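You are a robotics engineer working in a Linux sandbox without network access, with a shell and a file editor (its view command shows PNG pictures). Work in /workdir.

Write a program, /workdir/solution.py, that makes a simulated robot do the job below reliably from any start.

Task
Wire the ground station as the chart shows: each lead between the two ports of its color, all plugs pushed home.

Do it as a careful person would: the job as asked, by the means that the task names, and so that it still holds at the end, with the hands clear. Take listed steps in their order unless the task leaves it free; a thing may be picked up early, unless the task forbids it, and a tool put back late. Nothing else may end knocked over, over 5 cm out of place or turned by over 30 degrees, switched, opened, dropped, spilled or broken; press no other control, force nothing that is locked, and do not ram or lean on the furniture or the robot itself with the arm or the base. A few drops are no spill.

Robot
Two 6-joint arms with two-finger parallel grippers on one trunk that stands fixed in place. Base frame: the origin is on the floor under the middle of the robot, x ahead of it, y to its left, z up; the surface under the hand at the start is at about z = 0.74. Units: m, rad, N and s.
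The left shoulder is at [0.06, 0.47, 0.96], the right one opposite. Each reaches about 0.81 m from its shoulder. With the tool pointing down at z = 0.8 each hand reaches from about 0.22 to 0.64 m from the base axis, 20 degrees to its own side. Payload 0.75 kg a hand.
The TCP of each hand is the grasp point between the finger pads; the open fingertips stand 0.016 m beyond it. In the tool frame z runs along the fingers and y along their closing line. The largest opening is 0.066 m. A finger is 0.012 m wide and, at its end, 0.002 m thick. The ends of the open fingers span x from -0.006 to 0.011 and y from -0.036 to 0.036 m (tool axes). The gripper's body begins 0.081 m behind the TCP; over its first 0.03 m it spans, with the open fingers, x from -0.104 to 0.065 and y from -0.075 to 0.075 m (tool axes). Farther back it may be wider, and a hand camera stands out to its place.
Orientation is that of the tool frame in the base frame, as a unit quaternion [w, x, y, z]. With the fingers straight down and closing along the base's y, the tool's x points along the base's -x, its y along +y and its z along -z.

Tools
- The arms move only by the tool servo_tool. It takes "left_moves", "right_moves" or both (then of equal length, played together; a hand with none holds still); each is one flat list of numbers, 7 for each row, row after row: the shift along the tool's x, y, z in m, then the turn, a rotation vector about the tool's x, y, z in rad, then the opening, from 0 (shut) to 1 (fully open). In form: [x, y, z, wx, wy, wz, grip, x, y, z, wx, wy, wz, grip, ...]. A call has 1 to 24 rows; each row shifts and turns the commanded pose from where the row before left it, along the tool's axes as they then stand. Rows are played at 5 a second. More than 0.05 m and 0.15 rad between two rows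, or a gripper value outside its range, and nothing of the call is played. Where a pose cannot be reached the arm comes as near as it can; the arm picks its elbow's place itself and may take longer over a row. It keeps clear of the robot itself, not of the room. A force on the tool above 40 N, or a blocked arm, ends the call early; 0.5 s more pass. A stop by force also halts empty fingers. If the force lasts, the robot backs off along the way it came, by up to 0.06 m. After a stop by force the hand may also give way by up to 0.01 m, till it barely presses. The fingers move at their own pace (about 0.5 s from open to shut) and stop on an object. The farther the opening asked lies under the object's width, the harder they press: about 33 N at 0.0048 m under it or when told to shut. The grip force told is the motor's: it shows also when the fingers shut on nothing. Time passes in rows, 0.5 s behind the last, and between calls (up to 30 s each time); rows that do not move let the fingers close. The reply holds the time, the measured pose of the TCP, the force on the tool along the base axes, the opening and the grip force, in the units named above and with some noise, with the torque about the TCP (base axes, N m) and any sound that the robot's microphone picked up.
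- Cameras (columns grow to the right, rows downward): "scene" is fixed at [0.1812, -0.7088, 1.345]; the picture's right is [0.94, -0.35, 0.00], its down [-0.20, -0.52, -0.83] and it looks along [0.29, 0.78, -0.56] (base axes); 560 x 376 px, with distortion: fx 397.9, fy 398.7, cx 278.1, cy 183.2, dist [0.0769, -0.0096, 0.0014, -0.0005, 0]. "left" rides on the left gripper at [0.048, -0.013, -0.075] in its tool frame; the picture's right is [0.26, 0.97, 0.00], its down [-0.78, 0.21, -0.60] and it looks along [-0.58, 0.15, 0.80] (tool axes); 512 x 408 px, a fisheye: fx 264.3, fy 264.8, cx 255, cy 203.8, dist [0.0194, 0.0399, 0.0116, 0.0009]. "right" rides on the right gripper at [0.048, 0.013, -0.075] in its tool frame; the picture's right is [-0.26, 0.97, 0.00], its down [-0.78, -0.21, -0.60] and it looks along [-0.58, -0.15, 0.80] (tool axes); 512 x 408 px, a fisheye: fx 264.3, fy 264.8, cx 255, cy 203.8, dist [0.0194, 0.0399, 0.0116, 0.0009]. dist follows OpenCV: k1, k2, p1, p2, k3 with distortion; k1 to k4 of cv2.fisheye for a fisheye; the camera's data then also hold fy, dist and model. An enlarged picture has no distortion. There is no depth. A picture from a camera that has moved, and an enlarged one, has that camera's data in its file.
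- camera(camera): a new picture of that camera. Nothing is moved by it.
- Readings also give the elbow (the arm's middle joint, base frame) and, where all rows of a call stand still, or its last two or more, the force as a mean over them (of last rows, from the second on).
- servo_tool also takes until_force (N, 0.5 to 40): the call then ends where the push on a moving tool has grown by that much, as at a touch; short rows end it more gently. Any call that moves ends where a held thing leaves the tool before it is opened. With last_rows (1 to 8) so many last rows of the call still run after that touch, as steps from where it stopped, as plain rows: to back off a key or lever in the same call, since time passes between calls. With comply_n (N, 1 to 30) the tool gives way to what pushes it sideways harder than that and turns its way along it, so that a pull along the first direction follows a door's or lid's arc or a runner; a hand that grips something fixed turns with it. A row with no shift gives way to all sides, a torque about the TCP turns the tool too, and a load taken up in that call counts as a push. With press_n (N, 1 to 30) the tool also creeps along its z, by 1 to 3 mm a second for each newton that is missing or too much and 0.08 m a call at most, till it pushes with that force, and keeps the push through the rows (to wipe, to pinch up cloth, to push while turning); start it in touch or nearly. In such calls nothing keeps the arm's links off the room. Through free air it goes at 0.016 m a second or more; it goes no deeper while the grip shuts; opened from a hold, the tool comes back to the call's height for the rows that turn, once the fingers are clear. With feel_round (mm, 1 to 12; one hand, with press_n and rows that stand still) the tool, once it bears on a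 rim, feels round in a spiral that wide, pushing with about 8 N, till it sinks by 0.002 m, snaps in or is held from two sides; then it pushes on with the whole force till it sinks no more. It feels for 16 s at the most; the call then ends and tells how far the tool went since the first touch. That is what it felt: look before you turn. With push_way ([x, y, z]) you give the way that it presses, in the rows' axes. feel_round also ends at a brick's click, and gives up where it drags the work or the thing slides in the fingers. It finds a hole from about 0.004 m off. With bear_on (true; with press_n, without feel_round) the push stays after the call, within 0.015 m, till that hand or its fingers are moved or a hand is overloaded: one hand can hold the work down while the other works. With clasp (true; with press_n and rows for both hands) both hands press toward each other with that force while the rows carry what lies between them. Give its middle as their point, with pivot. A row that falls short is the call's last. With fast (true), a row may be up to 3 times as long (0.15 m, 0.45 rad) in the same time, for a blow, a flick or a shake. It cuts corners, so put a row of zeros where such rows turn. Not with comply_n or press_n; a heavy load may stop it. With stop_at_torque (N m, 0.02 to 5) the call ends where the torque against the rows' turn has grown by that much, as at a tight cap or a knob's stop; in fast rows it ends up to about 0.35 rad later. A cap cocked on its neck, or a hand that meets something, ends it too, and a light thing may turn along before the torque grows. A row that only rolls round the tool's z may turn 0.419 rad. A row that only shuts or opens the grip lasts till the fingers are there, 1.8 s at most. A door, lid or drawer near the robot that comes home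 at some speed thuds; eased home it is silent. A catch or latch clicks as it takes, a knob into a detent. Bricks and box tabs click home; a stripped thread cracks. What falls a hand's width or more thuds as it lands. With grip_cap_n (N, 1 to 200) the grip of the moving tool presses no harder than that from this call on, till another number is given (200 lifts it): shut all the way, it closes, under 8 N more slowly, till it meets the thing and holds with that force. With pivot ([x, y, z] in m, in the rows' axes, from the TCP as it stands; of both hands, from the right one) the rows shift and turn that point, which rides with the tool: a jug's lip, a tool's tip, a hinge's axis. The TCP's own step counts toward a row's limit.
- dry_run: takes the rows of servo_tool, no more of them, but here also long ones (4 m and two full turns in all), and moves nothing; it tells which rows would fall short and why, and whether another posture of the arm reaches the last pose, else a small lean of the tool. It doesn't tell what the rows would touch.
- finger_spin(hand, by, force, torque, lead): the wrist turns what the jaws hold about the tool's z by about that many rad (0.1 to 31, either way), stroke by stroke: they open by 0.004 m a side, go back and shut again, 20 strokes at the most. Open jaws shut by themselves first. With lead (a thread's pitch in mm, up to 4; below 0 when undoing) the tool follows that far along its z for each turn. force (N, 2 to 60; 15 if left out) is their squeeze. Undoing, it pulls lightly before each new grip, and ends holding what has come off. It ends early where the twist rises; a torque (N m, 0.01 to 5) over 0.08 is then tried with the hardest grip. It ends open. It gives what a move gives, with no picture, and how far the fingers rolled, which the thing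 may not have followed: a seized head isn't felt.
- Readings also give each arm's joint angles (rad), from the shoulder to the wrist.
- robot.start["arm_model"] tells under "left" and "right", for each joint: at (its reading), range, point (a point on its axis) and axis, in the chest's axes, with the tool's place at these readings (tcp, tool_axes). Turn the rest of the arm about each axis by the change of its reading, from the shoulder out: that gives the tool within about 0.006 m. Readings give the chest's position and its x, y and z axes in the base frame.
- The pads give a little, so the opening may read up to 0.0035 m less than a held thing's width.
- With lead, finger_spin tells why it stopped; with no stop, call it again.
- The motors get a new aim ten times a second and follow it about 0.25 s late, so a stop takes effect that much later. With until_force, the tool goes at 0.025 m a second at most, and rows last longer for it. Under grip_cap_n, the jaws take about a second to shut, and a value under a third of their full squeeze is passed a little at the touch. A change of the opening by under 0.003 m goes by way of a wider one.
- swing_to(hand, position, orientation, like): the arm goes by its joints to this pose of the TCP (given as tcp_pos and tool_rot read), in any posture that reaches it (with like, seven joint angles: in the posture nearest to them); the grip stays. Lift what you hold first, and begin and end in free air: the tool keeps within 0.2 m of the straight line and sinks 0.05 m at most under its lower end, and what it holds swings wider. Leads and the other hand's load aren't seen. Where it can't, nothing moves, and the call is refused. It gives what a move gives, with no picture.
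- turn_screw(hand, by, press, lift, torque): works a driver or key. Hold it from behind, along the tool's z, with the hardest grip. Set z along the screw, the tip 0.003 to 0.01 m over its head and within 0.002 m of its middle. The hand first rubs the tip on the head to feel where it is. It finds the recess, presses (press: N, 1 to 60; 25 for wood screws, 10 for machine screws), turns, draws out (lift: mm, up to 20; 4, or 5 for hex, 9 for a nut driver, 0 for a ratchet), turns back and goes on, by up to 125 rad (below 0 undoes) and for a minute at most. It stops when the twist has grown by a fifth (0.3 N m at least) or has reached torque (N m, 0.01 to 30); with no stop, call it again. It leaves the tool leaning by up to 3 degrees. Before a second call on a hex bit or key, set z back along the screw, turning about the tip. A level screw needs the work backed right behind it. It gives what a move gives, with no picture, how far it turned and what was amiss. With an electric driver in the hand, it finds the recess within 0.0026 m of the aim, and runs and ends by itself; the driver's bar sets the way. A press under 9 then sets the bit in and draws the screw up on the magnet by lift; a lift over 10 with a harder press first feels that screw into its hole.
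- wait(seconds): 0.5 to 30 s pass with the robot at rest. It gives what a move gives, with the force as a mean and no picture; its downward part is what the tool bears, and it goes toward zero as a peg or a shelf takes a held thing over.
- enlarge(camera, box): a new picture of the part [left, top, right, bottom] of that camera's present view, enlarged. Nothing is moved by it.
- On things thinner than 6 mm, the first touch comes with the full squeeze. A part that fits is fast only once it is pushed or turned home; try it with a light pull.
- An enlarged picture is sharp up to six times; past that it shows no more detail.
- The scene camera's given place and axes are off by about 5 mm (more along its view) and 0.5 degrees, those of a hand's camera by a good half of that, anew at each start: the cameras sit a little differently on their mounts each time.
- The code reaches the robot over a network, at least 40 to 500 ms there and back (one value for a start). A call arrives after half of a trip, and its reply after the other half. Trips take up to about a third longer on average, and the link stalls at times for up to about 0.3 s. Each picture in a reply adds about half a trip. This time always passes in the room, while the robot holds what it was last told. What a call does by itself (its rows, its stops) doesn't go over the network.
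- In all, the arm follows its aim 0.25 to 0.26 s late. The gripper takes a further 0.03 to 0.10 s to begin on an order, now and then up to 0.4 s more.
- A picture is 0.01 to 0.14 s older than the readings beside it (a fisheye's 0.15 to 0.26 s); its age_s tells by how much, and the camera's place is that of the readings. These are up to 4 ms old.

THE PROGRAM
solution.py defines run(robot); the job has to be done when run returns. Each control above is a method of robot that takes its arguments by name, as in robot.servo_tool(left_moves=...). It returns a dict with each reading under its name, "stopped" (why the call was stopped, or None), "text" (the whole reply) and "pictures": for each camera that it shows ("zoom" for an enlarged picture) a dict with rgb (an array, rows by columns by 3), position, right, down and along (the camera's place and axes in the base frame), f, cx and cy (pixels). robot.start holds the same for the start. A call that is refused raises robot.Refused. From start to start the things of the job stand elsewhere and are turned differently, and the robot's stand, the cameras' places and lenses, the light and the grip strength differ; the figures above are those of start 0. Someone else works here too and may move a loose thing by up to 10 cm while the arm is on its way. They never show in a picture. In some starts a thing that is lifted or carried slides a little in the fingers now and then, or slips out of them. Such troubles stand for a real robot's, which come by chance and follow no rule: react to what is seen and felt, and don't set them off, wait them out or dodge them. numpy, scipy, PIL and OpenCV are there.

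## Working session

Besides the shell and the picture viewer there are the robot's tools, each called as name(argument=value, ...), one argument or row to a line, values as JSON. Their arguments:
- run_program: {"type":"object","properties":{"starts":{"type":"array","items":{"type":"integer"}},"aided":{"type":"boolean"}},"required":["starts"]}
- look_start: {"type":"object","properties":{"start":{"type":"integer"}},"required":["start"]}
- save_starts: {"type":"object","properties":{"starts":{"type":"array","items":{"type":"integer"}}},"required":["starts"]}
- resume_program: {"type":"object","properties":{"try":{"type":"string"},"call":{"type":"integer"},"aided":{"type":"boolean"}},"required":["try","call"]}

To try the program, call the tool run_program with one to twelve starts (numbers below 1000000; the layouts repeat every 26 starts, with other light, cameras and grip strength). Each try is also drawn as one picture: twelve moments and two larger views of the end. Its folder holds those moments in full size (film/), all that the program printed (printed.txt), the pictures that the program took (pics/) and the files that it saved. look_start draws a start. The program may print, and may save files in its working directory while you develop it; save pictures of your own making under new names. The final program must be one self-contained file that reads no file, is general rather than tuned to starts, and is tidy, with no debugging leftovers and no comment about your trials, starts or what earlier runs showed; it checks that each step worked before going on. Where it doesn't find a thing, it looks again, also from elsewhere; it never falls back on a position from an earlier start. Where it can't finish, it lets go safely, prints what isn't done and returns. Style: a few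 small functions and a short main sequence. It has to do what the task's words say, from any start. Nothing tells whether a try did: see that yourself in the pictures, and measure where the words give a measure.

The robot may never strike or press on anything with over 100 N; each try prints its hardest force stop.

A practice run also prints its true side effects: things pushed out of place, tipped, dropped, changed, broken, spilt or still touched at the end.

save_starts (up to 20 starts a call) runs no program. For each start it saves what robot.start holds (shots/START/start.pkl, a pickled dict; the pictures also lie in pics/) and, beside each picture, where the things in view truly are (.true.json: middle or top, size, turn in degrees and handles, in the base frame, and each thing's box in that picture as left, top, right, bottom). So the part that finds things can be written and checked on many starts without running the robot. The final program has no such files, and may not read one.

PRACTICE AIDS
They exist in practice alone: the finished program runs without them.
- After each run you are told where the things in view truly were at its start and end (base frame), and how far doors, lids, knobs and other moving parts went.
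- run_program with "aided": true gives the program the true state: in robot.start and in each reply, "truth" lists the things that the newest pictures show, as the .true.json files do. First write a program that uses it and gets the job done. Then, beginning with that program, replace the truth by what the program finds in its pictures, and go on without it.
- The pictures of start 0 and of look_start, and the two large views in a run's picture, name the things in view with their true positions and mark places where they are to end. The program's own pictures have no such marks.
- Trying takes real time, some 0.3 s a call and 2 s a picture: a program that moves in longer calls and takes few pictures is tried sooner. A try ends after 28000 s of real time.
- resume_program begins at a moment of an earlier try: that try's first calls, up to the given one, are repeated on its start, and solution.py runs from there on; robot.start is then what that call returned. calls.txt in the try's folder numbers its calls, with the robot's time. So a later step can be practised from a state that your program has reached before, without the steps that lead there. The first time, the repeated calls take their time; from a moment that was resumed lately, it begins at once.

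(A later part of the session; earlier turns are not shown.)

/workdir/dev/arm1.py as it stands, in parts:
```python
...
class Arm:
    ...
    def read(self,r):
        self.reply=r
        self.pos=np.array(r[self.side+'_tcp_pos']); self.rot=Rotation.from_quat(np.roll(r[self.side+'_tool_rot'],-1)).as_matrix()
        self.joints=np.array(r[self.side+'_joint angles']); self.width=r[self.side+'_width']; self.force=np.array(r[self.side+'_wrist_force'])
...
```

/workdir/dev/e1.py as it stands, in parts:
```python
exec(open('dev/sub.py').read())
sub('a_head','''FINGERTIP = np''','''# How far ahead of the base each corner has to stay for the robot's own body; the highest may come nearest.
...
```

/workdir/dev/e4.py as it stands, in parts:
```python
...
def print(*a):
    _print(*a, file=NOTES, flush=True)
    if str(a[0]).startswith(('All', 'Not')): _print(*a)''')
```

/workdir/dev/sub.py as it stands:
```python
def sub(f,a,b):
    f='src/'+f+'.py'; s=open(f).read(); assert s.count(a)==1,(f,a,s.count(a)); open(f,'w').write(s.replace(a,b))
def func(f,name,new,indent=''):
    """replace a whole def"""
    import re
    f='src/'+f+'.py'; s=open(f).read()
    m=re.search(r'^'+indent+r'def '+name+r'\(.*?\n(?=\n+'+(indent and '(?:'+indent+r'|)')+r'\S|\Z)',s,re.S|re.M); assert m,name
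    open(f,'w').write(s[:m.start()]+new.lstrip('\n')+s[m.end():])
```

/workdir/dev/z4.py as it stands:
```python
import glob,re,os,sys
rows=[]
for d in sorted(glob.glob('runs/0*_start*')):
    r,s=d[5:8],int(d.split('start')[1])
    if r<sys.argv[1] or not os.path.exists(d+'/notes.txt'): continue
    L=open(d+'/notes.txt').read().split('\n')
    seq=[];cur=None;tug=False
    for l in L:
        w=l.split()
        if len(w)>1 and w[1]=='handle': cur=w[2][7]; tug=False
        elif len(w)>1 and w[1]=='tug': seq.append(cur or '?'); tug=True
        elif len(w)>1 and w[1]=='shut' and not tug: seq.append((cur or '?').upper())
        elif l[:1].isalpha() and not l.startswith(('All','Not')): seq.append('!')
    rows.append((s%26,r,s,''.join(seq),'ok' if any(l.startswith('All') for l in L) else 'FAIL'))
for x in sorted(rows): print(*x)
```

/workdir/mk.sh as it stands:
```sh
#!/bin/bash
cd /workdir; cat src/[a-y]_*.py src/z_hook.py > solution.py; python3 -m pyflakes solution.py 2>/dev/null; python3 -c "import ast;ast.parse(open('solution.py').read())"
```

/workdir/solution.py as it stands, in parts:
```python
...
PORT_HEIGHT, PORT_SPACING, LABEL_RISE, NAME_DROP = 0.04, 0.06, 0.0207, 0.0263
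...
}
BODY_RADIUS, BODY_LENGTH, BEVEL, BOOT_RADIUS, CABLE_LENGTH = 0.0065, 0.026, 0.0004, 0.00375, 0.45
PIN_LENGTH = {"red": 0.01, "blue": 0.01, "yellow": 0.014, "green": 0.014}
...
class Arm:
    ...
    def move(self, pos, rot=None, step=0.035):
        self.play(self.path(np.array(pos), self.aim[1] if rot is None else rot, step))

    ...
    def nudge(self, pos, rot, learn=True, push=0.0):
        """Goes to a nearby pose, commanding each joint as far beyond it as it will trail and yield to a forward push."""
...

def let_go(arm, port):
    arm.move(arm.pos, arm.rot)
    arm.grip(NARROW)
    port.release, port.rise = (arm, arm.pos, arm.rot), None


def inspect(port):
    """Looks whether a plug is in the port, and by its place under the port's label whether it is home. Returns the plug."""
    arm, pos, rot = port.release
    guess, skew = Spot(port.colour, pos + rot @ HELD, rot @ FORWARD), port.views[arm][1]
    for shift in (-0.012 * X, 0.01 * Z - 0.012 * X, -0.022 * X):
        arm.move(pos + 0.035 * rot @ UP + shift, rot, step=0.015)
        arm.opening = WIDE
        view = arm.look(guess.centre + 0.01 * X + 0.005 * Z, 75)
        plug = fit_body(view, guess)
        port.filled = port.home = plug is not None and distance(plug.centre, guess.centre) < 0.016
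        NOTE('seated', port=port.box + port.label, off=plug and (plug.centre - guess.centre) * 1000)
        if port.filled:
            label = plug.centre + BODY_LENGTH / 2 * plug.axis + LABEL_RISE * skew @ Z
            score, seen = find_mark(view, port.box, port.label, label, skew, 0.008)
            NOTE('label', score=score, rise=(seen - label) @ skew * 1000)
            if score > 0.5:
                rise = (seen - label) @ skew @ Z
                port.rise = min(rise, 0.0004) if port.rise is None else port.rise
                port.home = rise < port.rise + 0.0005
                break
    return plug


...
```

```bash
cd /workdir; grep -n "port=RECORDEROUT" runs/038_start178/notes.txt | cut -c1-170; n=$(grep -n "handle.*port=RECORDEROUT" runs/038_start178/notes.txt | tail -1 | cut -d: -f1); sed -n "$n,+75p" runs/038_start178/notes.txt | cut -c1-170
```

```text
326:1238 handle colour=green at=[0.365 0.208 0.746] port=RECORDEROUT arm=left bold=False crowded=False pinned=0.06 near=yellow
357:1333 handle colour=green at=[0.362 0.168 0.746] port=RECORDEROUT arm=left bold=False crowded=True pinned=0.02 near=red,yellow
423:1566 handle colour=green at=[0.308 0.162 0.747] port=RECORDEROUT arm=left bold=False crowded=False pinned=0.00 near=
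445:1621 seated port=RECORDEROUT off=[3.3 -2.2 -2.1]
460:1649 seated port=RECORDEROUT off=[3.2 -2.2 -2.3]
1566 handle colour=green at=[0.308 0.162 0.747] port=RECORDEROUT arm=left bold=False crowded=False pinned=0.00 near=
1572   fit q=0.87 tool=[0.0 -5.6 -44.6] yaw_pitch=[0.1 0.3] w=25.50 true=([0.302, 0.16, 0.746], -180.0, 90)
1577   fit q=0.89 tool=[0.7 -1.6 -14.4] yaw_pitch=[-0.3 -1.1] w=25.50 true=([0.302, 0.16, 0.746], -180.0, 90)
1584   down at=[-3.3 -2.1 2.2] turn=[-0.4 -0.3 -0.2] F=[-1.3 3.4 2.4]
1585   down at=[-3.3 -2.2 2.1] turn=[-0.4 -0.3 -0.2] F=[-4.6 3.4 7.3]
1586   down at=[-3.3 -2.3 2.1] turn=[-0.2 -0.3 -0.2] F=[-3.2 5.7 9.4]
1589  shut at=[-3.8 -2.1 1.9] slant=-0.00 w=10.90
1592   fit q=0.67 tool=[4.2 1.1 -1.3] yaw_pitch=[-0.3 0.5] w=10.90 true=([0.304, 0.152, 0.774], -176.0, 91)
1602   fit q=0.75 tool=[3.6 0.5 -1.1] yaw_pitch=[0.2 0.5] w=10.90 true=([0.489, -0.053, 0.783], 89.0, 89)
1602 line score=0.92 turn=[0.0 0.5 0.5] off=[-3.1 -0.4 -0.6] hole=[0.0 -0.4 0.2]
1606 before err=[-1.1 0.7 0.1] F[-3.0 3.4 1.1] w10.9  true [0.502, -0.049, 0.781] 89.0 89
1607 push err=[0.7 -1.5 0.2] push=0.00 F[-3.2 3.7 0.6] w10.9  true [0.504, -0.052, 0.781] 89.0 89
1608 push err=[2.4 -1.7 -0.8] push=0.00 F[-3.8 5.1 0.2] w10.9  true [0.506, -0.052, 0.78] 89.0 89
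1609 push err=[2.6 -1.6 0.8] push=0.00 F[-2.8 3.8 -2.4] w10.9  true [0.506, -0.052, 0.781] 88.0 89
1610 push err=[3.3 -1.3 -0.3] push=2.50 F[-4.6 1.1 1.3] w10.9  true [0.506, -0.052, 0.78] 89.0 89
1611 push err=[3.7 -1.6 -0.7] push=5.00 F[-13.2 9.3 4.2] w10.9  true [0.506, -0.052, 0.78] 89.0 89
1612 push err=[6.0 -0.3 -0.2] push=7.50 F[-2.6 -1.3 -6.2] w10.9  true [0.509, -0.05, 0.78] 90.0 89
1613 push err=[10.4 0.0 -0.6] push=7.50 F[-10.2 8.2 1.1] w10.9  true [0.514, -0.05, 0.78] 90.0 90
1614 push err=[12.5 -0.5 -0.6] push=7.50 F[-12.6 9.2 3.3] w10.9  true [0.516, -0.05, 0.78] 90.0 90
1615 push err=[15.9 -0.3 -0.6] push=7.50 F[-12.2 10.4 2.0] w10.9 snap true [0.519, -0.05, 0.78] 90.0 90
1616 push err=[16.1 -0.6 -0.9] push=7.50 F[-17.7 14.8 5.9] w10.9  true [0.519, -0.05, 0.78] 91.0 90
1621   fit q=0.89 tool=[19.6 -8.8 -34.7] yaw_pitch=[-1.8 4.2] w=66.00 true=([0.517, -0.049, 0.78], 88.0, 90)
1621 seated port=RECORDEROUT off=[3.3 -2.2 -2.1]
1621 label score=0.93 rise=[-0.0 -0.2 0.6]
1629   fit q=0.91 tool=[20.5 -3.1 -49.5] yaw_pitch=[0.3 4.0] w=66.00 true=([0.517, 0.32, 0.78], 87.0, 89)
1629 seated port=RECEIVERDC off=[1.1 -0.5 -1.5]
1629 label score=0.94 rise=[-0.0 0.4 -0.6]
1634   fit q=0.84 tool=[18.6 -5.1 -51.3] yaw_pitch=[1.3 3.5] w=66.00 true=([0.519, 0.26, 0.78], 93.0, 90)
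1634 seated port=RECEIVERAV off=[-1.8 -0.8 -3.8]
1634 label score=0.84 rise=[0.0 0.2 -0.2]
1639   fit q=0.91 tool=[14.4 -4.6 -48.4] yaw_pitch=[-0.1 2.7] w=66.00 true=([0.517, 0.165, 0.78], -91.0, 89)
1639 seated port=POWERA off=[-5.9 -1.9 -1.2]
1639 label score=0.91 rise=[0.0 0.2 -1.0]
1644   fit q=0.91 tool=[14.9 -3.2 -45.1] yaw_pitch=[0.3 3.0] w=66.00 true=([0.517, 0.105, 0.78], 91.0, 90)
1644 seated port=POWERB off=[-4.4 -0.7 1.6]
1644 label score=0.91 rise=[0.0 0.2 -1.0]
1649   fit q=0.87 tool=[22.5 -0.9 -46.9] yaw_pitch=[-1.0 3.9] w=66.00 true=([0.517, -0.049, 0.78], 88.0, 90)
1649 seated port=RECORDEROUT off=[3.2 -2.2 -2.3]
1649 label score=0.92 rise=[-0.0 -0.2 0.6]
1657   fit q=0.87 tool=[15.2 -6.5 -36.9] yaw_pitch=[0.4 2.4] w=66.00 true=([0.519, 0.01, 0.78], -90.0, 90)
1657 seated port=RECORDERIN off=[0.4 0.0 -2.7]
1657 label score=0.89 rise=[-0.0 0.2 -0.2]
1662   fit q=0.91 tool=[16.0 -7.3 -32.9] yaw_pitch=[-1.9 7.3] w=66.00 true=([0.517, -0.16, 0.78], -90.0, 90)
1662 seated port=MONITORDC off=[0.7 1.3 1.3]
1662 label score=0.92 rise=[-0.0 -0.2 -1.0]
1667   fit q=0.87 tool=[17.5 -10.6 -33.0] yaw_pitch=[-0.3 6.4] w=66.00 true=([0.519, -0.22, 0.78], -90.0, 90)
1667 seated port=MONITORAV off=[2.1 -1.7 1.6]
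1667 label score=0.87 rise=[0.0 -0.2 -1.2]
All eight plugs are home.
```

```bash
cd /workdir && python3 dev/z4.py 038 | cut -c1-330
```

```text
2 038 1042 RrRBb!YYbB!bB!BGG ok
2 038 1068 RrRBbB!b!b!B!Gg!!!GBYY ok
3 038 1069 YYRrRBBGgG ok
6 038 1072 yrYRrR!r!YrRBBGG ok
15 038 1081 YYRRBBgGgG ok
16 038 1082 YYRRBBgggGG ok
19 038 1059 RrRYYGGBB ok
20 038 1060 rRRyYYBBGG ok
21 038 1061 yYYRrRBBGG ok
22 038 178 R!YYrR!RBBG!g!gGgg!!!gG ok
24 038 1064 !!YyYRrRB!BbGGgB ok
25 038 1065 YYBBRrRgGG ok
```

```bash
cd /workdir && cat > dev/b4.py <<'EOF'
import glob,re,collections,numpy as np
rows=[]; pulls=[]
for d in sorted(glob.glob('runs/02[6-9]_*')+glob.glob('runs/03[168]_*')+glob.glob('runs/039_*')+glob.glob('runs/04*_*')):
    try: L=open(d+'/notes.txt').read().split('\n')
    except: continue
    arm=None; own={}; lastpush=None; x=None
    for i,l in enumerate(L):
        m=re.search(r'handle .* port=(\w+) arm=(\w+)',l)
        if m: port,arm=m.groups()
        m=re.search(r' push err=.*push=(\S+) F\[(\S+) (\S+) (\S+)\].*true \[(\S+),',l)
        if m: lastpush=(i,float(m[5]),float(m[1]),float(m[2]))
        m=re.search(r'fit q=.* true=\(\[(\S+),',l)
        if m: x=float(m[1])
        m=re.search(r'seated port=(\w+) off=\[',l)
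        if m:
            p=m[1]; fresh=lastpush and i-lastpush[0]<=2
            if fresh: own[p]=arm if p==port else own.get(p); pulls.append((d,p,own[p],lastpush[1],x,lastpush[2],lastpush[3]))
        m=re.search(r'label score=(\S+) rise=\[\S+ \S+ (\S+)\]',l)
        if m and float(m[1])>0.5:
            av=p in('RECEIVERAV','RECORDERIN','RECORDEROUT','MONITORAV')
            rows.append((d,p,own.get(p),round((0.519 if av else 0.517)-x,4),float(m[2]),bool(fresh)))
print(len(pulls))
for p in pulls:
    if p[3]-p[4]>0.0009: print(p)
print(collections.Counter(round((p[3]-p[4])*1000) for p in pulls))
by=collections.defaultdict(list)
for r in rows: by[round(r[3]*1000)].append(r[4])
for k in sorted(by): print(k,len(by[k]),np.percentile(by[k],[0,1,5,50,95,99,100]).round(1))
# relative to arm's median of fresh
G=collections.defaultdict(dict)
for r in rows:
    if r[5]: G[r[0],r[2]][r[1]]=r[4]
by=collections.defaultdict(list)
for r in rows:
    o=[v for k,v in G[r[0],r[2]].items() if k!=r[1]]
    if o: by[round(r[3]*1000)].append(r[4]-np.median(o))
for k in sorted(by): print('rel',k,len(by[k]),np.percentile(by[k],[0,1,5,50,95,99,100]).round(1))
by=collections.defaultdict(list)
for r in rows:
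    if r[3]<0.0005: by[r[1],r[2]].append(r[4])
for k in sorted(by,key=str): print(k,len(by[k]),np.percentile(by[k],[0,5,50,95,100]).round(1))
EOF
python3 dev/b4.py
```

```text
676
('runs/026_start44', 'POWERA', 'right', 0.517, 0.516, 10.0, -19.1)
('runs/026_start44', 'POWERB', 'left', 0.517, 0.516, 10.0, -19.0)
('runs/026_start75', 'MONITORDC', 'right', 0.517, 0.516, 22.5, -32.5)
('runs/027_start112', 'RECEIVERDC', 'left', 0.517, 0.516, 10.0, -17.0)
('runs/027_start118', 'MONITORDC', 'right', 0.517, 0.516, 10.0, -12.3)
('runs/028_start125', 'POWERB', 'left', 0.517, 0.516, 10.0, -15.4)
('runs/028_start137', 'POWERB', 'left', 0.517, 0.516, 17.5, -25.0)
('runs/029_start144', 'POWERA', 'right', 0.517, 0.516, 7.5, -18.6)
('runs/029_start178', 'MONITORDC', 'right', 0.517, 0.516, 10.0, -14.0)
('runs/031_start33', 'POWERA', 'left', 0.517, 0.516, 12.5, -17.7)
('runs/036_start1042', 'MONITORDC', 'right', 0.517, 0.516, 25.0, -28.5)
('runs/036_start1044', 'POWERB', 'left', 0.517, 0.516, 10.0, -16.3)
('runs/038_start1065', 'POWERA', 'left', 0.517, 0.516, 15.0, -20.8)
('runs/038_start178', 'RECORDEROUT', 'left', 0.519, 0.517, 7.5, -17.7)
Counter({0: 655, 1: 13, -1: 7, 2: 1})
0 2611 [-1.6 -1.2 -1.2 -0.6  0.2  0.2  0.6]
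1 301 [-1.2 -1.2 -1.  -0.6 -0.2 -0.2  0.8]
2 10 [0.  0.  0.  0.2 0.8 1.  1. ]
4 1 [1.4 1.4 1.4 1.4 1.4 1.4 1.4]
5 1 [1.2 1.2 1.2 1.2 1.2 1.2 1.2]
rel 0 2611 [-1.2 -1.  -0.8  0.   1.   1.   1.2]
rel 1 301 [-0.8 -0.8 -0.6 -0.2  0.4  0.6  1.6]
rel 2 10 [0.2 0.2 0.3 0.6 1.4 1.4 1.4]
rel 4 1 [1.8 1.8 1.8 1.8 1.8 1.8 1.8]
rel 5 1 [1.6 1.6 1.6 1.6 1.6 1.6 1.6]
('MONITORAV', 'right') 253 [-1.6 -1.2 -1.  -0.8 -0.6]
('MONITORDC', 'right') 309 [-1.4 -1.2 -1.  -0.8 -0.6]
('POWERA', 'left') 335 [-1.  -1.  -0.8 -0.6 -0.6]
('POWERA', 'right') 22 [-0.8 -0.8 -0.6 -0.6 -0.6]
('POWERB', 'left') 264 [-1.2 -1.  -0.8 -0.6 -0.2]
('POWERB', 'right') 39 [-1.  -1.  -0.8 -0.8 -0.8]
('RECEIVERAV', 'left') 437 [-0.6 -0.6  0.   0.2  0.6]
('RECEIVERDC', 'left') 372 [-0.8 -0.6 -0.6 -0.4  0. ]
('RECORDERIN', 'left') 55 [-0.4 -0.4  0.   0.   0.2]
('RECORDERIN', 'right') 317 [-0.4 -0.2  0.   0.   0.2]
('RECORDEROUT', 'left') 26 [-0.4 -0.4 -0.2 -0.2  0. ]
('RECORDEROUT', 'right') 182 [-0.6 -0.4 -0.2 -0.2  0. ]
```

```bash
cd /workdir && cat src/b_view.py src/c_face.py src/d_leads.py
```

```text
# ---------------------------------------------------------------- pictures

class View:
    """A picture from a hand camera, with the camera's place as the arm reads it."""

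    def __init__(self, picture, balance=1.0, shift=0.0):
        self.rgb = np.float32(picture["rgb"] * balance / 255)
        self.place = np.array(picture["position"], float) + shift
        self.axes = np.array([picture[name] for name in ("right", "down", "along")], float)
        self.focal = np.array([picture["f"], picture.get("fy", picture["f"])])
        self.centre = np.array([picture["cx"], picture["cy"]])
        self.fisheye = picture["dist"] if picture.get("model") == "fisheye" else None

    def pixels(self, points):
        """Where points of the base frame show in the picture."""
        local = (points - self.place) @ self.axes.T
        across, depth = local[..., :2], local[..., 2:]
        if self.fisheye is None:
            return across / np.maximum(depth, 1e-4) * self.focal + self.centre
        radius = np.linalg.norm(across, axis=-1, keepdims=True) + 1e-12
        angle = np.arctan2(radius, depth)
        bent = angle * np.polyval([*self.fisheye[::-1], 1], angle ** 2)
        return across / radius * bent * self.focal + self.centre

    def flatten(self, middle, right, down, half_size, step):
        """The picture laid on a plane, and the point that each of its cells stands for."""
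        columns, rows = (np.arange(-round(half / step), round(half / step) + 1) * step for half in half_size)
        points = middle + columns[None, :, None] * right + rows[:, None, None] * down
        where = self.pixels(points).astype(np.float32)
        return cv2.remap(self.rgb, where, None, cv2.INTER_LINEAR, borderMode=cv2.BORDER_REPLICATE), points


# ---------------------------------------------------------------- the boxes

def face_marks(box):
    """The marks on a box's front as (word or hole radius, offset to the right, offset down)."""
    marks = [(box, 0.0, NAME_DROP)]
    for (label, colour), right in zip(CHART[box], (-PORT_SPACING / 2, PORT_SPACING / 2)):
        marks += [(label, right, -LABEL_RISE), (HOLE_RADIUS[colour], right, 0.0)]
    return marks


def mark_pattern(box, mark, step):
    """How bright a mark is against the face around it, on a grid of the given step."""
    fine = 0.0001
    if isinstance(mark, str):
        ink = cv2.putText(np.zeros((200, 1000), np.uint8), mark, (30, 150), cv2.FONT_HERSHEY_SIMPLEX, 5, 1, 22)
        left, top, width, height = cv2.boundingRect(ink)
        size = np.rint(np.divide(WORD_SIZE[mark], fine)).astype(int)
        pattern = cv2.resize(ink[top:top + height, left:left + width].astype(np.float32), size)
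        pattern *= 1 if box == "MONITOR" else -1
    else:
        cells = np.arange(-round(mark / fine) - 6, round(mark / fine) + 7) * fine
        radius = np.hypot(*np.meshgrid(cells, cells))
        rim, hole = (radius > mark) & (radius < mark + 0.0006), radius <= mark
        pattern = np.float32(rim if box == "MONITOR" else 0.3 * rim - hole)
    pattern = cv2.GaussianBlur(np.pad(pattern, 20), (0, 0), 0.4 * step / fine)
    size = np.array(pattern.shape[::-1])
    cells = 2 * (size * fine / step // 2).astype(int) + 1
    shift = (cells - 1) / 2 - (size - 1) / 2 * fine / step
    return cv2.warpAffine(pattern, np.c_[np.eye(2) * fine / step, shift], cells)


def face_pattern(box, step):
    pattern = np.zeros((2 * round(0.036 / step) + 1, 2 * round(0.049 / step) + 1), np.float32)
    for mark, right, down in face_marks(box):
        part = mark_pattern(box, mark, step)
        shift = (np.subtract(pattern.shape, part.shape) / 2)[::-1] + np.divide((right, down), step)
        pattern += cv2.warpAffine(part, np.c_[np.eye(2), shift], pattern.shape[::-1])
    return pattern


def relief(brightness, fine, coarse):
    """The details of a picture between two sizes, in cells."""
    return cv2.GaussianBlur(brightness, (0, 0), fine) - cv2.GaussianBlur(brightness, (0, 0), coarse)


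def best_match(brightness, points, pattern):
    """The score and the middle point of the place that looks most like the pattern."""
    scores = cv2.matchTemplate(brightness, pattern, cv2.TM_CCOEFF_NORMED)
    _, score, _, (column, row) = cv2.minMaxLoc(scores)
    return score, points[row + len(pattern) // 2, column + pattern.shape[1] // 2]


def spot_faces(view, nearest=0.14):
    """For each box, the score and the rough middle of the best match of its front in the view."""
    step, found = 0.001, {box: (0.0, None) for box in CHART}
    patterns = {box: relief(face_pattern(box, step), 1, 4) for box in CHART}
    for ahead in np.geomspace(nearest, 2.7 * nearest, 26):
        for lean in (-0.07, 0, 0.07):
            middle = np.array([view.place[0] + ahead, view.place[1], DESK + PORT_HEIGHT])
            flat, points = view.flatten(middle, turn(lean * X) @ -Y, turn(lean * X) @ -Z, (0.14, 0.07), step)
            details = relief(flat.max(2), 1, 4)
            for box, pattern in patterns.items():
                found[box] = max(found[box], best_match(details, points, pattern), key=lambda match: match[0])
    return found


def find_mark(view, box, mark, expected, skew, reach):
    """The score and the place of one mark, sought on the face within reach of where it is expected."""
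    step = 0.0002
    pattern = mark_pattern(box, mark, step)
    flat, points = view.flatten(expected, skew @ -Y, skew @ -Z, np.array(pattern.shape[::-1]) * step / 2 + reach, step)
    return best_match(cv2.GaussianBlur(flat.max(2), (0, 0), 1), points, pattern)


def fit_face(view, box, middle):
    """A score, and the middle and the skew of a box's front as this view has them. A finger may hide one mark."""
    marks = face_marks(box)
    offsets = np.array([(0, -right, -down) for _, right, down in marks])
    pose = np.r_[middle, 0, 0, 0]

    def places(pose):
        return pose[:3] + offsets @ turn(pose[3:]).T

    for reach in (0.007, 0.004, 0.002):
        scores, seen = zip(*(find_mark(view, box, mark, place, turn(pose[3:]), reach)
                             for (mark, _, _), place in zip(marks, places(pose))))
        seen = view.pixels(np.array(seen))
        pose = least_squares(lambda p: np.r_[(view.pixels(places(p)) - seen).ravel(), 5 * p[3:]], pose, loss="soft_l1").x
    return sorted(scores)[1], pose[:3], turn(pose[3:])

# ---------------------------------------------------------------- the leads

@dataclass
class Spot:
    """A place to take hold of a lead: a plug's body, with the way that it points, or a bit of cable."""
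    colour: str
    centre: np.ndarray
    axis: np.ndarray
    seen_in: object = None
    port: object = None  # where that plug is to go
    room: float = NARROW  # how far the fingers may open around it


def colour_mask(rgb, colour):
    """Where a picture has a lead's colour. In overexposed parts it looks paler, as does all around it."""
    hue, saturation, value = cv2.split(cv2.cvtColor(np.minimum(rgb, 1), cv2.COLOR_RGB2HSV))
    middle, spread, least = TINT[colour]
    pale = np.minimum(0.62 * least, cv2.blur(saturation, (41, 41)) + 0.14)
    vivid = saturation > np.where(rgb[..., 1] > 0.96, pale, least)
    return np.uint8((np.abs((hue - middle + 180) % 360 - 180) < spread) & vivid & (value > 0.12))


def white_balance(view):
    """The gains that give the desk, which fills the near side of the view, the colour WOOD."""
    near = view.rgb[:len(view.rgb) // 3].reshape(-1, 3)
    wood = near[(near[:, 0] > 0.3) & (near[:, 0] < 0.98) & (near[:, 0] > 1.2 * near[:, 2])]
    return WOOD / np.median(wood / wood[:, 1:2], axis=0) if len(wood) > 500 else 1.0


def disc(diameter):
    return cv2.getStructuringElement(cv2.MORPH_ELLIPSE, (diameter, diameter))


def long_axis(points):
    return np.linalg.svd(points - points.mean(0), full_matrices=False)[2][0]


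class DeskMap:
    """What a view shows of the leads that lie on a patch of the desk."""
    STEP = 0.001

    def __init__(self, view, middle, half_size):
        self.view = view
        rgb, self.points = view.flatten(np.r_[middle[:2], DESK + BODY_RADIUS], X, Y, half_size, self.STEP)
        where = view.pixels(self.points)
        inside = ((where > 0) & (where < np.array(view.rgb.shape[1::-1]) - 1)).all(2)
        inside[[0, -1]] = inside[:, [0, -1]] = False
        self.masks = {colour: colour_mask(rgb, colour) & inside for colour in TINT}
        self.others = {colour: sum(self.masks.values()) - mask for colour, mask in self.masks.items()}
        self.brightness = rgb.max(2)

    def around(self, layer, spot, along, across):
        """The cells of a layer within a rectangle that is given in a spot's own axes."""
        u, v = np.meshgrid(np.arange(*along, self.STEP), np.arange(*across, self.STEP))
        places = spot.centre + u[..., None] * spot.axis + v[..., None] * np.cross(Z, spot.axis)
        cells = np.float32((places - self.points[0, 0])[..., :2] / self.STEP)
        return cv2.remap(np.float32(layer), cells, None, cv2.INTER_LINEAR, borderMode=cv2.BORDER_REPLICATE)

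    def neighbours(self, spot, half_length=0.014, half_width=0.018):
        """The other leads that lie where the fingers would come down."""
        return {colour for colour, mask in self.masks.items() if colour != spot.colour
                and self.around(mask, spot, (-half_length, half_length), (-half_width, half_width)).sum() > 25}

    def rear_score(self, spot):
        """How clearly a dark boot follows on the rear of a body, with its cable behind it or another that may hide it."""
        body = np.median(self.around(self.brightness, spot, (-0.008, 0.008), (-0.004, 0.004)))
        boot = np.percentile(self.around(self.brightness, spot, (-0.026, -0.014), (-0.005, 0.005)), 15)
        own, other = (self.around(masks[spot.colour], spot, (-0.045, -0.028), (-width, width)).max(0).mean()
                      for masks, width in ((self.masks, 0.016), (self.others, 0.007)))
        return (1 - boot / body) * min(1, 0.25 + 2 * own + 0.5 * other)

    def is_plug(self, spot):
        """Whether a spot has a boot and a thinner cable behind it, and no cable running on ahead."""
        cable, body, ahead = (np.median(self.around(self.masks[spot.colour], spot, along, (-0.012, 0.012)).sum(0))
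                              for along in ((-0.044, -0.028), (-0.008, 0.008), (0.02, 0.04)))
        return self.rear_score(spot) > 0.42 and body > 1.3 * cable and ahead < 2

    def thick(self, colour):
        """The parts of one colour that are wider than a cable, also where a highlight or another cable runs across them."""
        return cv2.morphologyEx(cv2.morphologyEx(self.masks[colour], cv2.MORPH_CLOSE, disc(9)), cv2.MORPH_OPEN, disc(9))

    def crossings(self, colour, other):
        return self.points[cv2.dilate(self.masks[colour], disc(13)) & self.masks[other] > 0]

    def plugs(self, colour):
        count, labels = cv2.connectedComponents(self.thick(colour))
        blobs = [self.points[labels == label] for label in range(1, count)]
        plugs = [max((Spot(colour, blob.mean(0), way * long_axis(blob), self) for way in (1, -1)), key=self.rear_score)
                 for blob in blobs if 170 < len(blob) < 900]
        return [plug for plug in plugs if self.is_plug(plug)]

    def cable(self, colour, near):
        """Bits of a lead's cable, those nearest to a point first."""
        points = self.points[self.masks[colour] > cv2.dilate(self.thick(colour), disc(25))]
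        for point in points[np.argsort(distance(points, near))][::20]:
            bit = points[distance(points, point) < 0.012]
            if len(bit) > 40 and distance(bit.mean(0), point) < 0.004:
                yield Spot(colour, bit.mean(0), long_axis(bit), self)


def body_edges(plug, eye):
    """Points on the edges of a plug's colour as seen from the eye, and at each the way out of that colour."""
    side = unit(np.cross(plug.axis, eye - plug.centre))
    angles, half = np.linspace(0, np.pi, 15)[:, None], plug.axis * (BODY_LENGTH / 2 - BEVEL)
    arc = np.cos(angles) * side + np.sin(angles) * np.cross(side, plug.axis)
    flank, sides = np.linspace(-0.8, 0.8, 6)[:, None] * half, np.tile(side, (6, 1))
    ways = np.r_[arc, -arc, sides, -sides]
    body = np.r_[np.tile(half, (15, 1)), np.tile(-half, (15, 1)), flank, flank] + 0.99 * BODY_RADIUS * ways
    boot = BOOT_RADIUS * arc[1:-1] - plug.axis * BODY_LENGTH / 2
    return plug.centre + np.r_[body, boot], np.r_[ways, -arc[1:-1]]


def fit_edges(view, guess):
    """Moves a guessed plug onto the edges in the picture. Returns the share of its outline that fits, and the plug."""
    millimetre = view.focal[0] * 0.001 / distance(guess.centre, view.place)
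    tint = np.log(view.rgb + 0.04) @ np.float32(CHROMA[guess.colour])
    side = unit(np.cross(Z, guess.axis))

    def changed(change):
        twist = turn(change[3] * side + change[4] * np.cross(guess.axis, side))
        return Spot(guess.colour, guess.centre + change[:3], twist @ guess.axis)

    def contrast(points, ways, width):
        smooth = cv2.GaussianBlur(tint, (0, 0), 600 * width * millimetre)
        inner, outer = (cv2.remap(smooth, np.float32(view.pixels(points + sign * width * ways)), None, cv2.INTER_LINEAR)
                        for sign in (-1, 1))
        return inner - outer

    points, ways = body_edges(guess, view.place)
    steps = np.arange(-0.014, 0.0141, 0.001)
    shifts = np.array([a * view.axes[0] + b * view.axes[1] for a in steps for b in steps])
    scores = np.clip(contrast(points + shifts[:, None], ways, 0.001), -0.2, 0.5).sum(1)
    change = np.r_[shifts[scores.argmax()], 0, 0]
    for reach in (0.003, 0.002, 0.0012, 0.0006):
        points, ways = body_edges(changed(change), view.place)
        tried = points + np.linspace(-reach, reach, 41)[:, None, None] * ways
        strength = contrast(tried, ways, max(reach / 6, 0.0002))
        edges, weights = view.pixels(tried[strength.argmax(0), range(len(points))]), np.clip(strength.max(0) / 0.25, 0, 1)
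        outward = view.pixels(points + 0.001 * ways) - view.pixels(points)
        outward /= np.linalg.norm(outward, axis=1, keepdims=True) * millimetre

        def gaps(change):
            return ((view.pixels(body_edges(changed(change), view.place)[0]) - edges) * outward).sum(1)

        change += least_squares(lambda step: np.r_[weights * gaps(change + step), (change + step) * (30, 30, 30, 1, 1)],
                                np.zeros(5), loss="cauchy", f_scale=250 * reach, x_scale=(0.01, 0.01, 0.01, 0.5, 0.5)).x
    QUALITY[:] = [np.mean((weights > 0.5) & (np.abs(gaps(change)) < 0.35)), edges, weights]
    return np.mean((weights > 0.5) & (np.abs(gaps(change)) < 0.35)), changed(change)


def fit_body(view, guess):
    """The plug that fits the picture best near a guess; None if there is none."""
    best = 0.5, None
    for nearer, slope in ((0, 0), (0.15, 0), (0.1, 0.25), (-0.12, 0), (0, -0.2)):
        start = Spot(guess.colour, guess.centre + nearer * (view.place - guess.centre), unit(guess.axis + slope * Z))
        best = max(best, fit_edges(view, start), key=lambda fit: fit[0])
        if best[0] > 0.7:
            break
    QUALITY[0] = best[0]
    return best[1]


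QUALITY = []
```

```bash
cd /workdir && python3 - <<'EOF'
exec(open('dev/sub.py').read())
sub('a_head','''BODY_RADIUS, BODY_LENGTH,''','''SEATED_RISE = {  # how far each label shows above the axis of a plug that is home
    "RECEIVER": {"DC": 0.0201, "AV": 0.0207}, "POWER": {"A": 0.0199, "B": 0.0199},
    "RECORDER": {"IN": 0.0207, "OUT": 0.0205}, "MONITOR": {"DC": 0.0197, "AV": 0.0197},
}
BODY_RADIUS, BODY_LENGTH,''')
sub('f_work','''BODY_LENGTH / 2 * plug.axis + LABEL_RISE * skew @ Z''','''BODY_LENGTH / 2 * plug.axis + SEATED_RISE[port.box][port.label] * skew @ Z''')
sub('f_work','''min(rise, 0.0004)''','''min(rise, 0.00015)''')
sub('f_work','''def let_go(arm, port):
    arm.move(arm.pos, arm.rot)
''','''def let_go(arm, port):
    """Eases the push without pulling on the plug, and opens the fingers."""
    arm.nudge(arm.pos, arm.rot, learn=False, push=1.5)
''')
EOF
./mk.sh; grep -n "def let_go" -A6 solution.py
```

```text
798:def let_go(arm, port):
799-    """Eases the push without pulling on the plug, and opens the fingers."""
800-    arm.nudge(arm.pos, arm.rot, learn=False, push=1.5)
801-    arm.grip(NARROW)
802-    port.release, port.rise = (arm, arm.pos, arm.rot), None
803-
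804-
```

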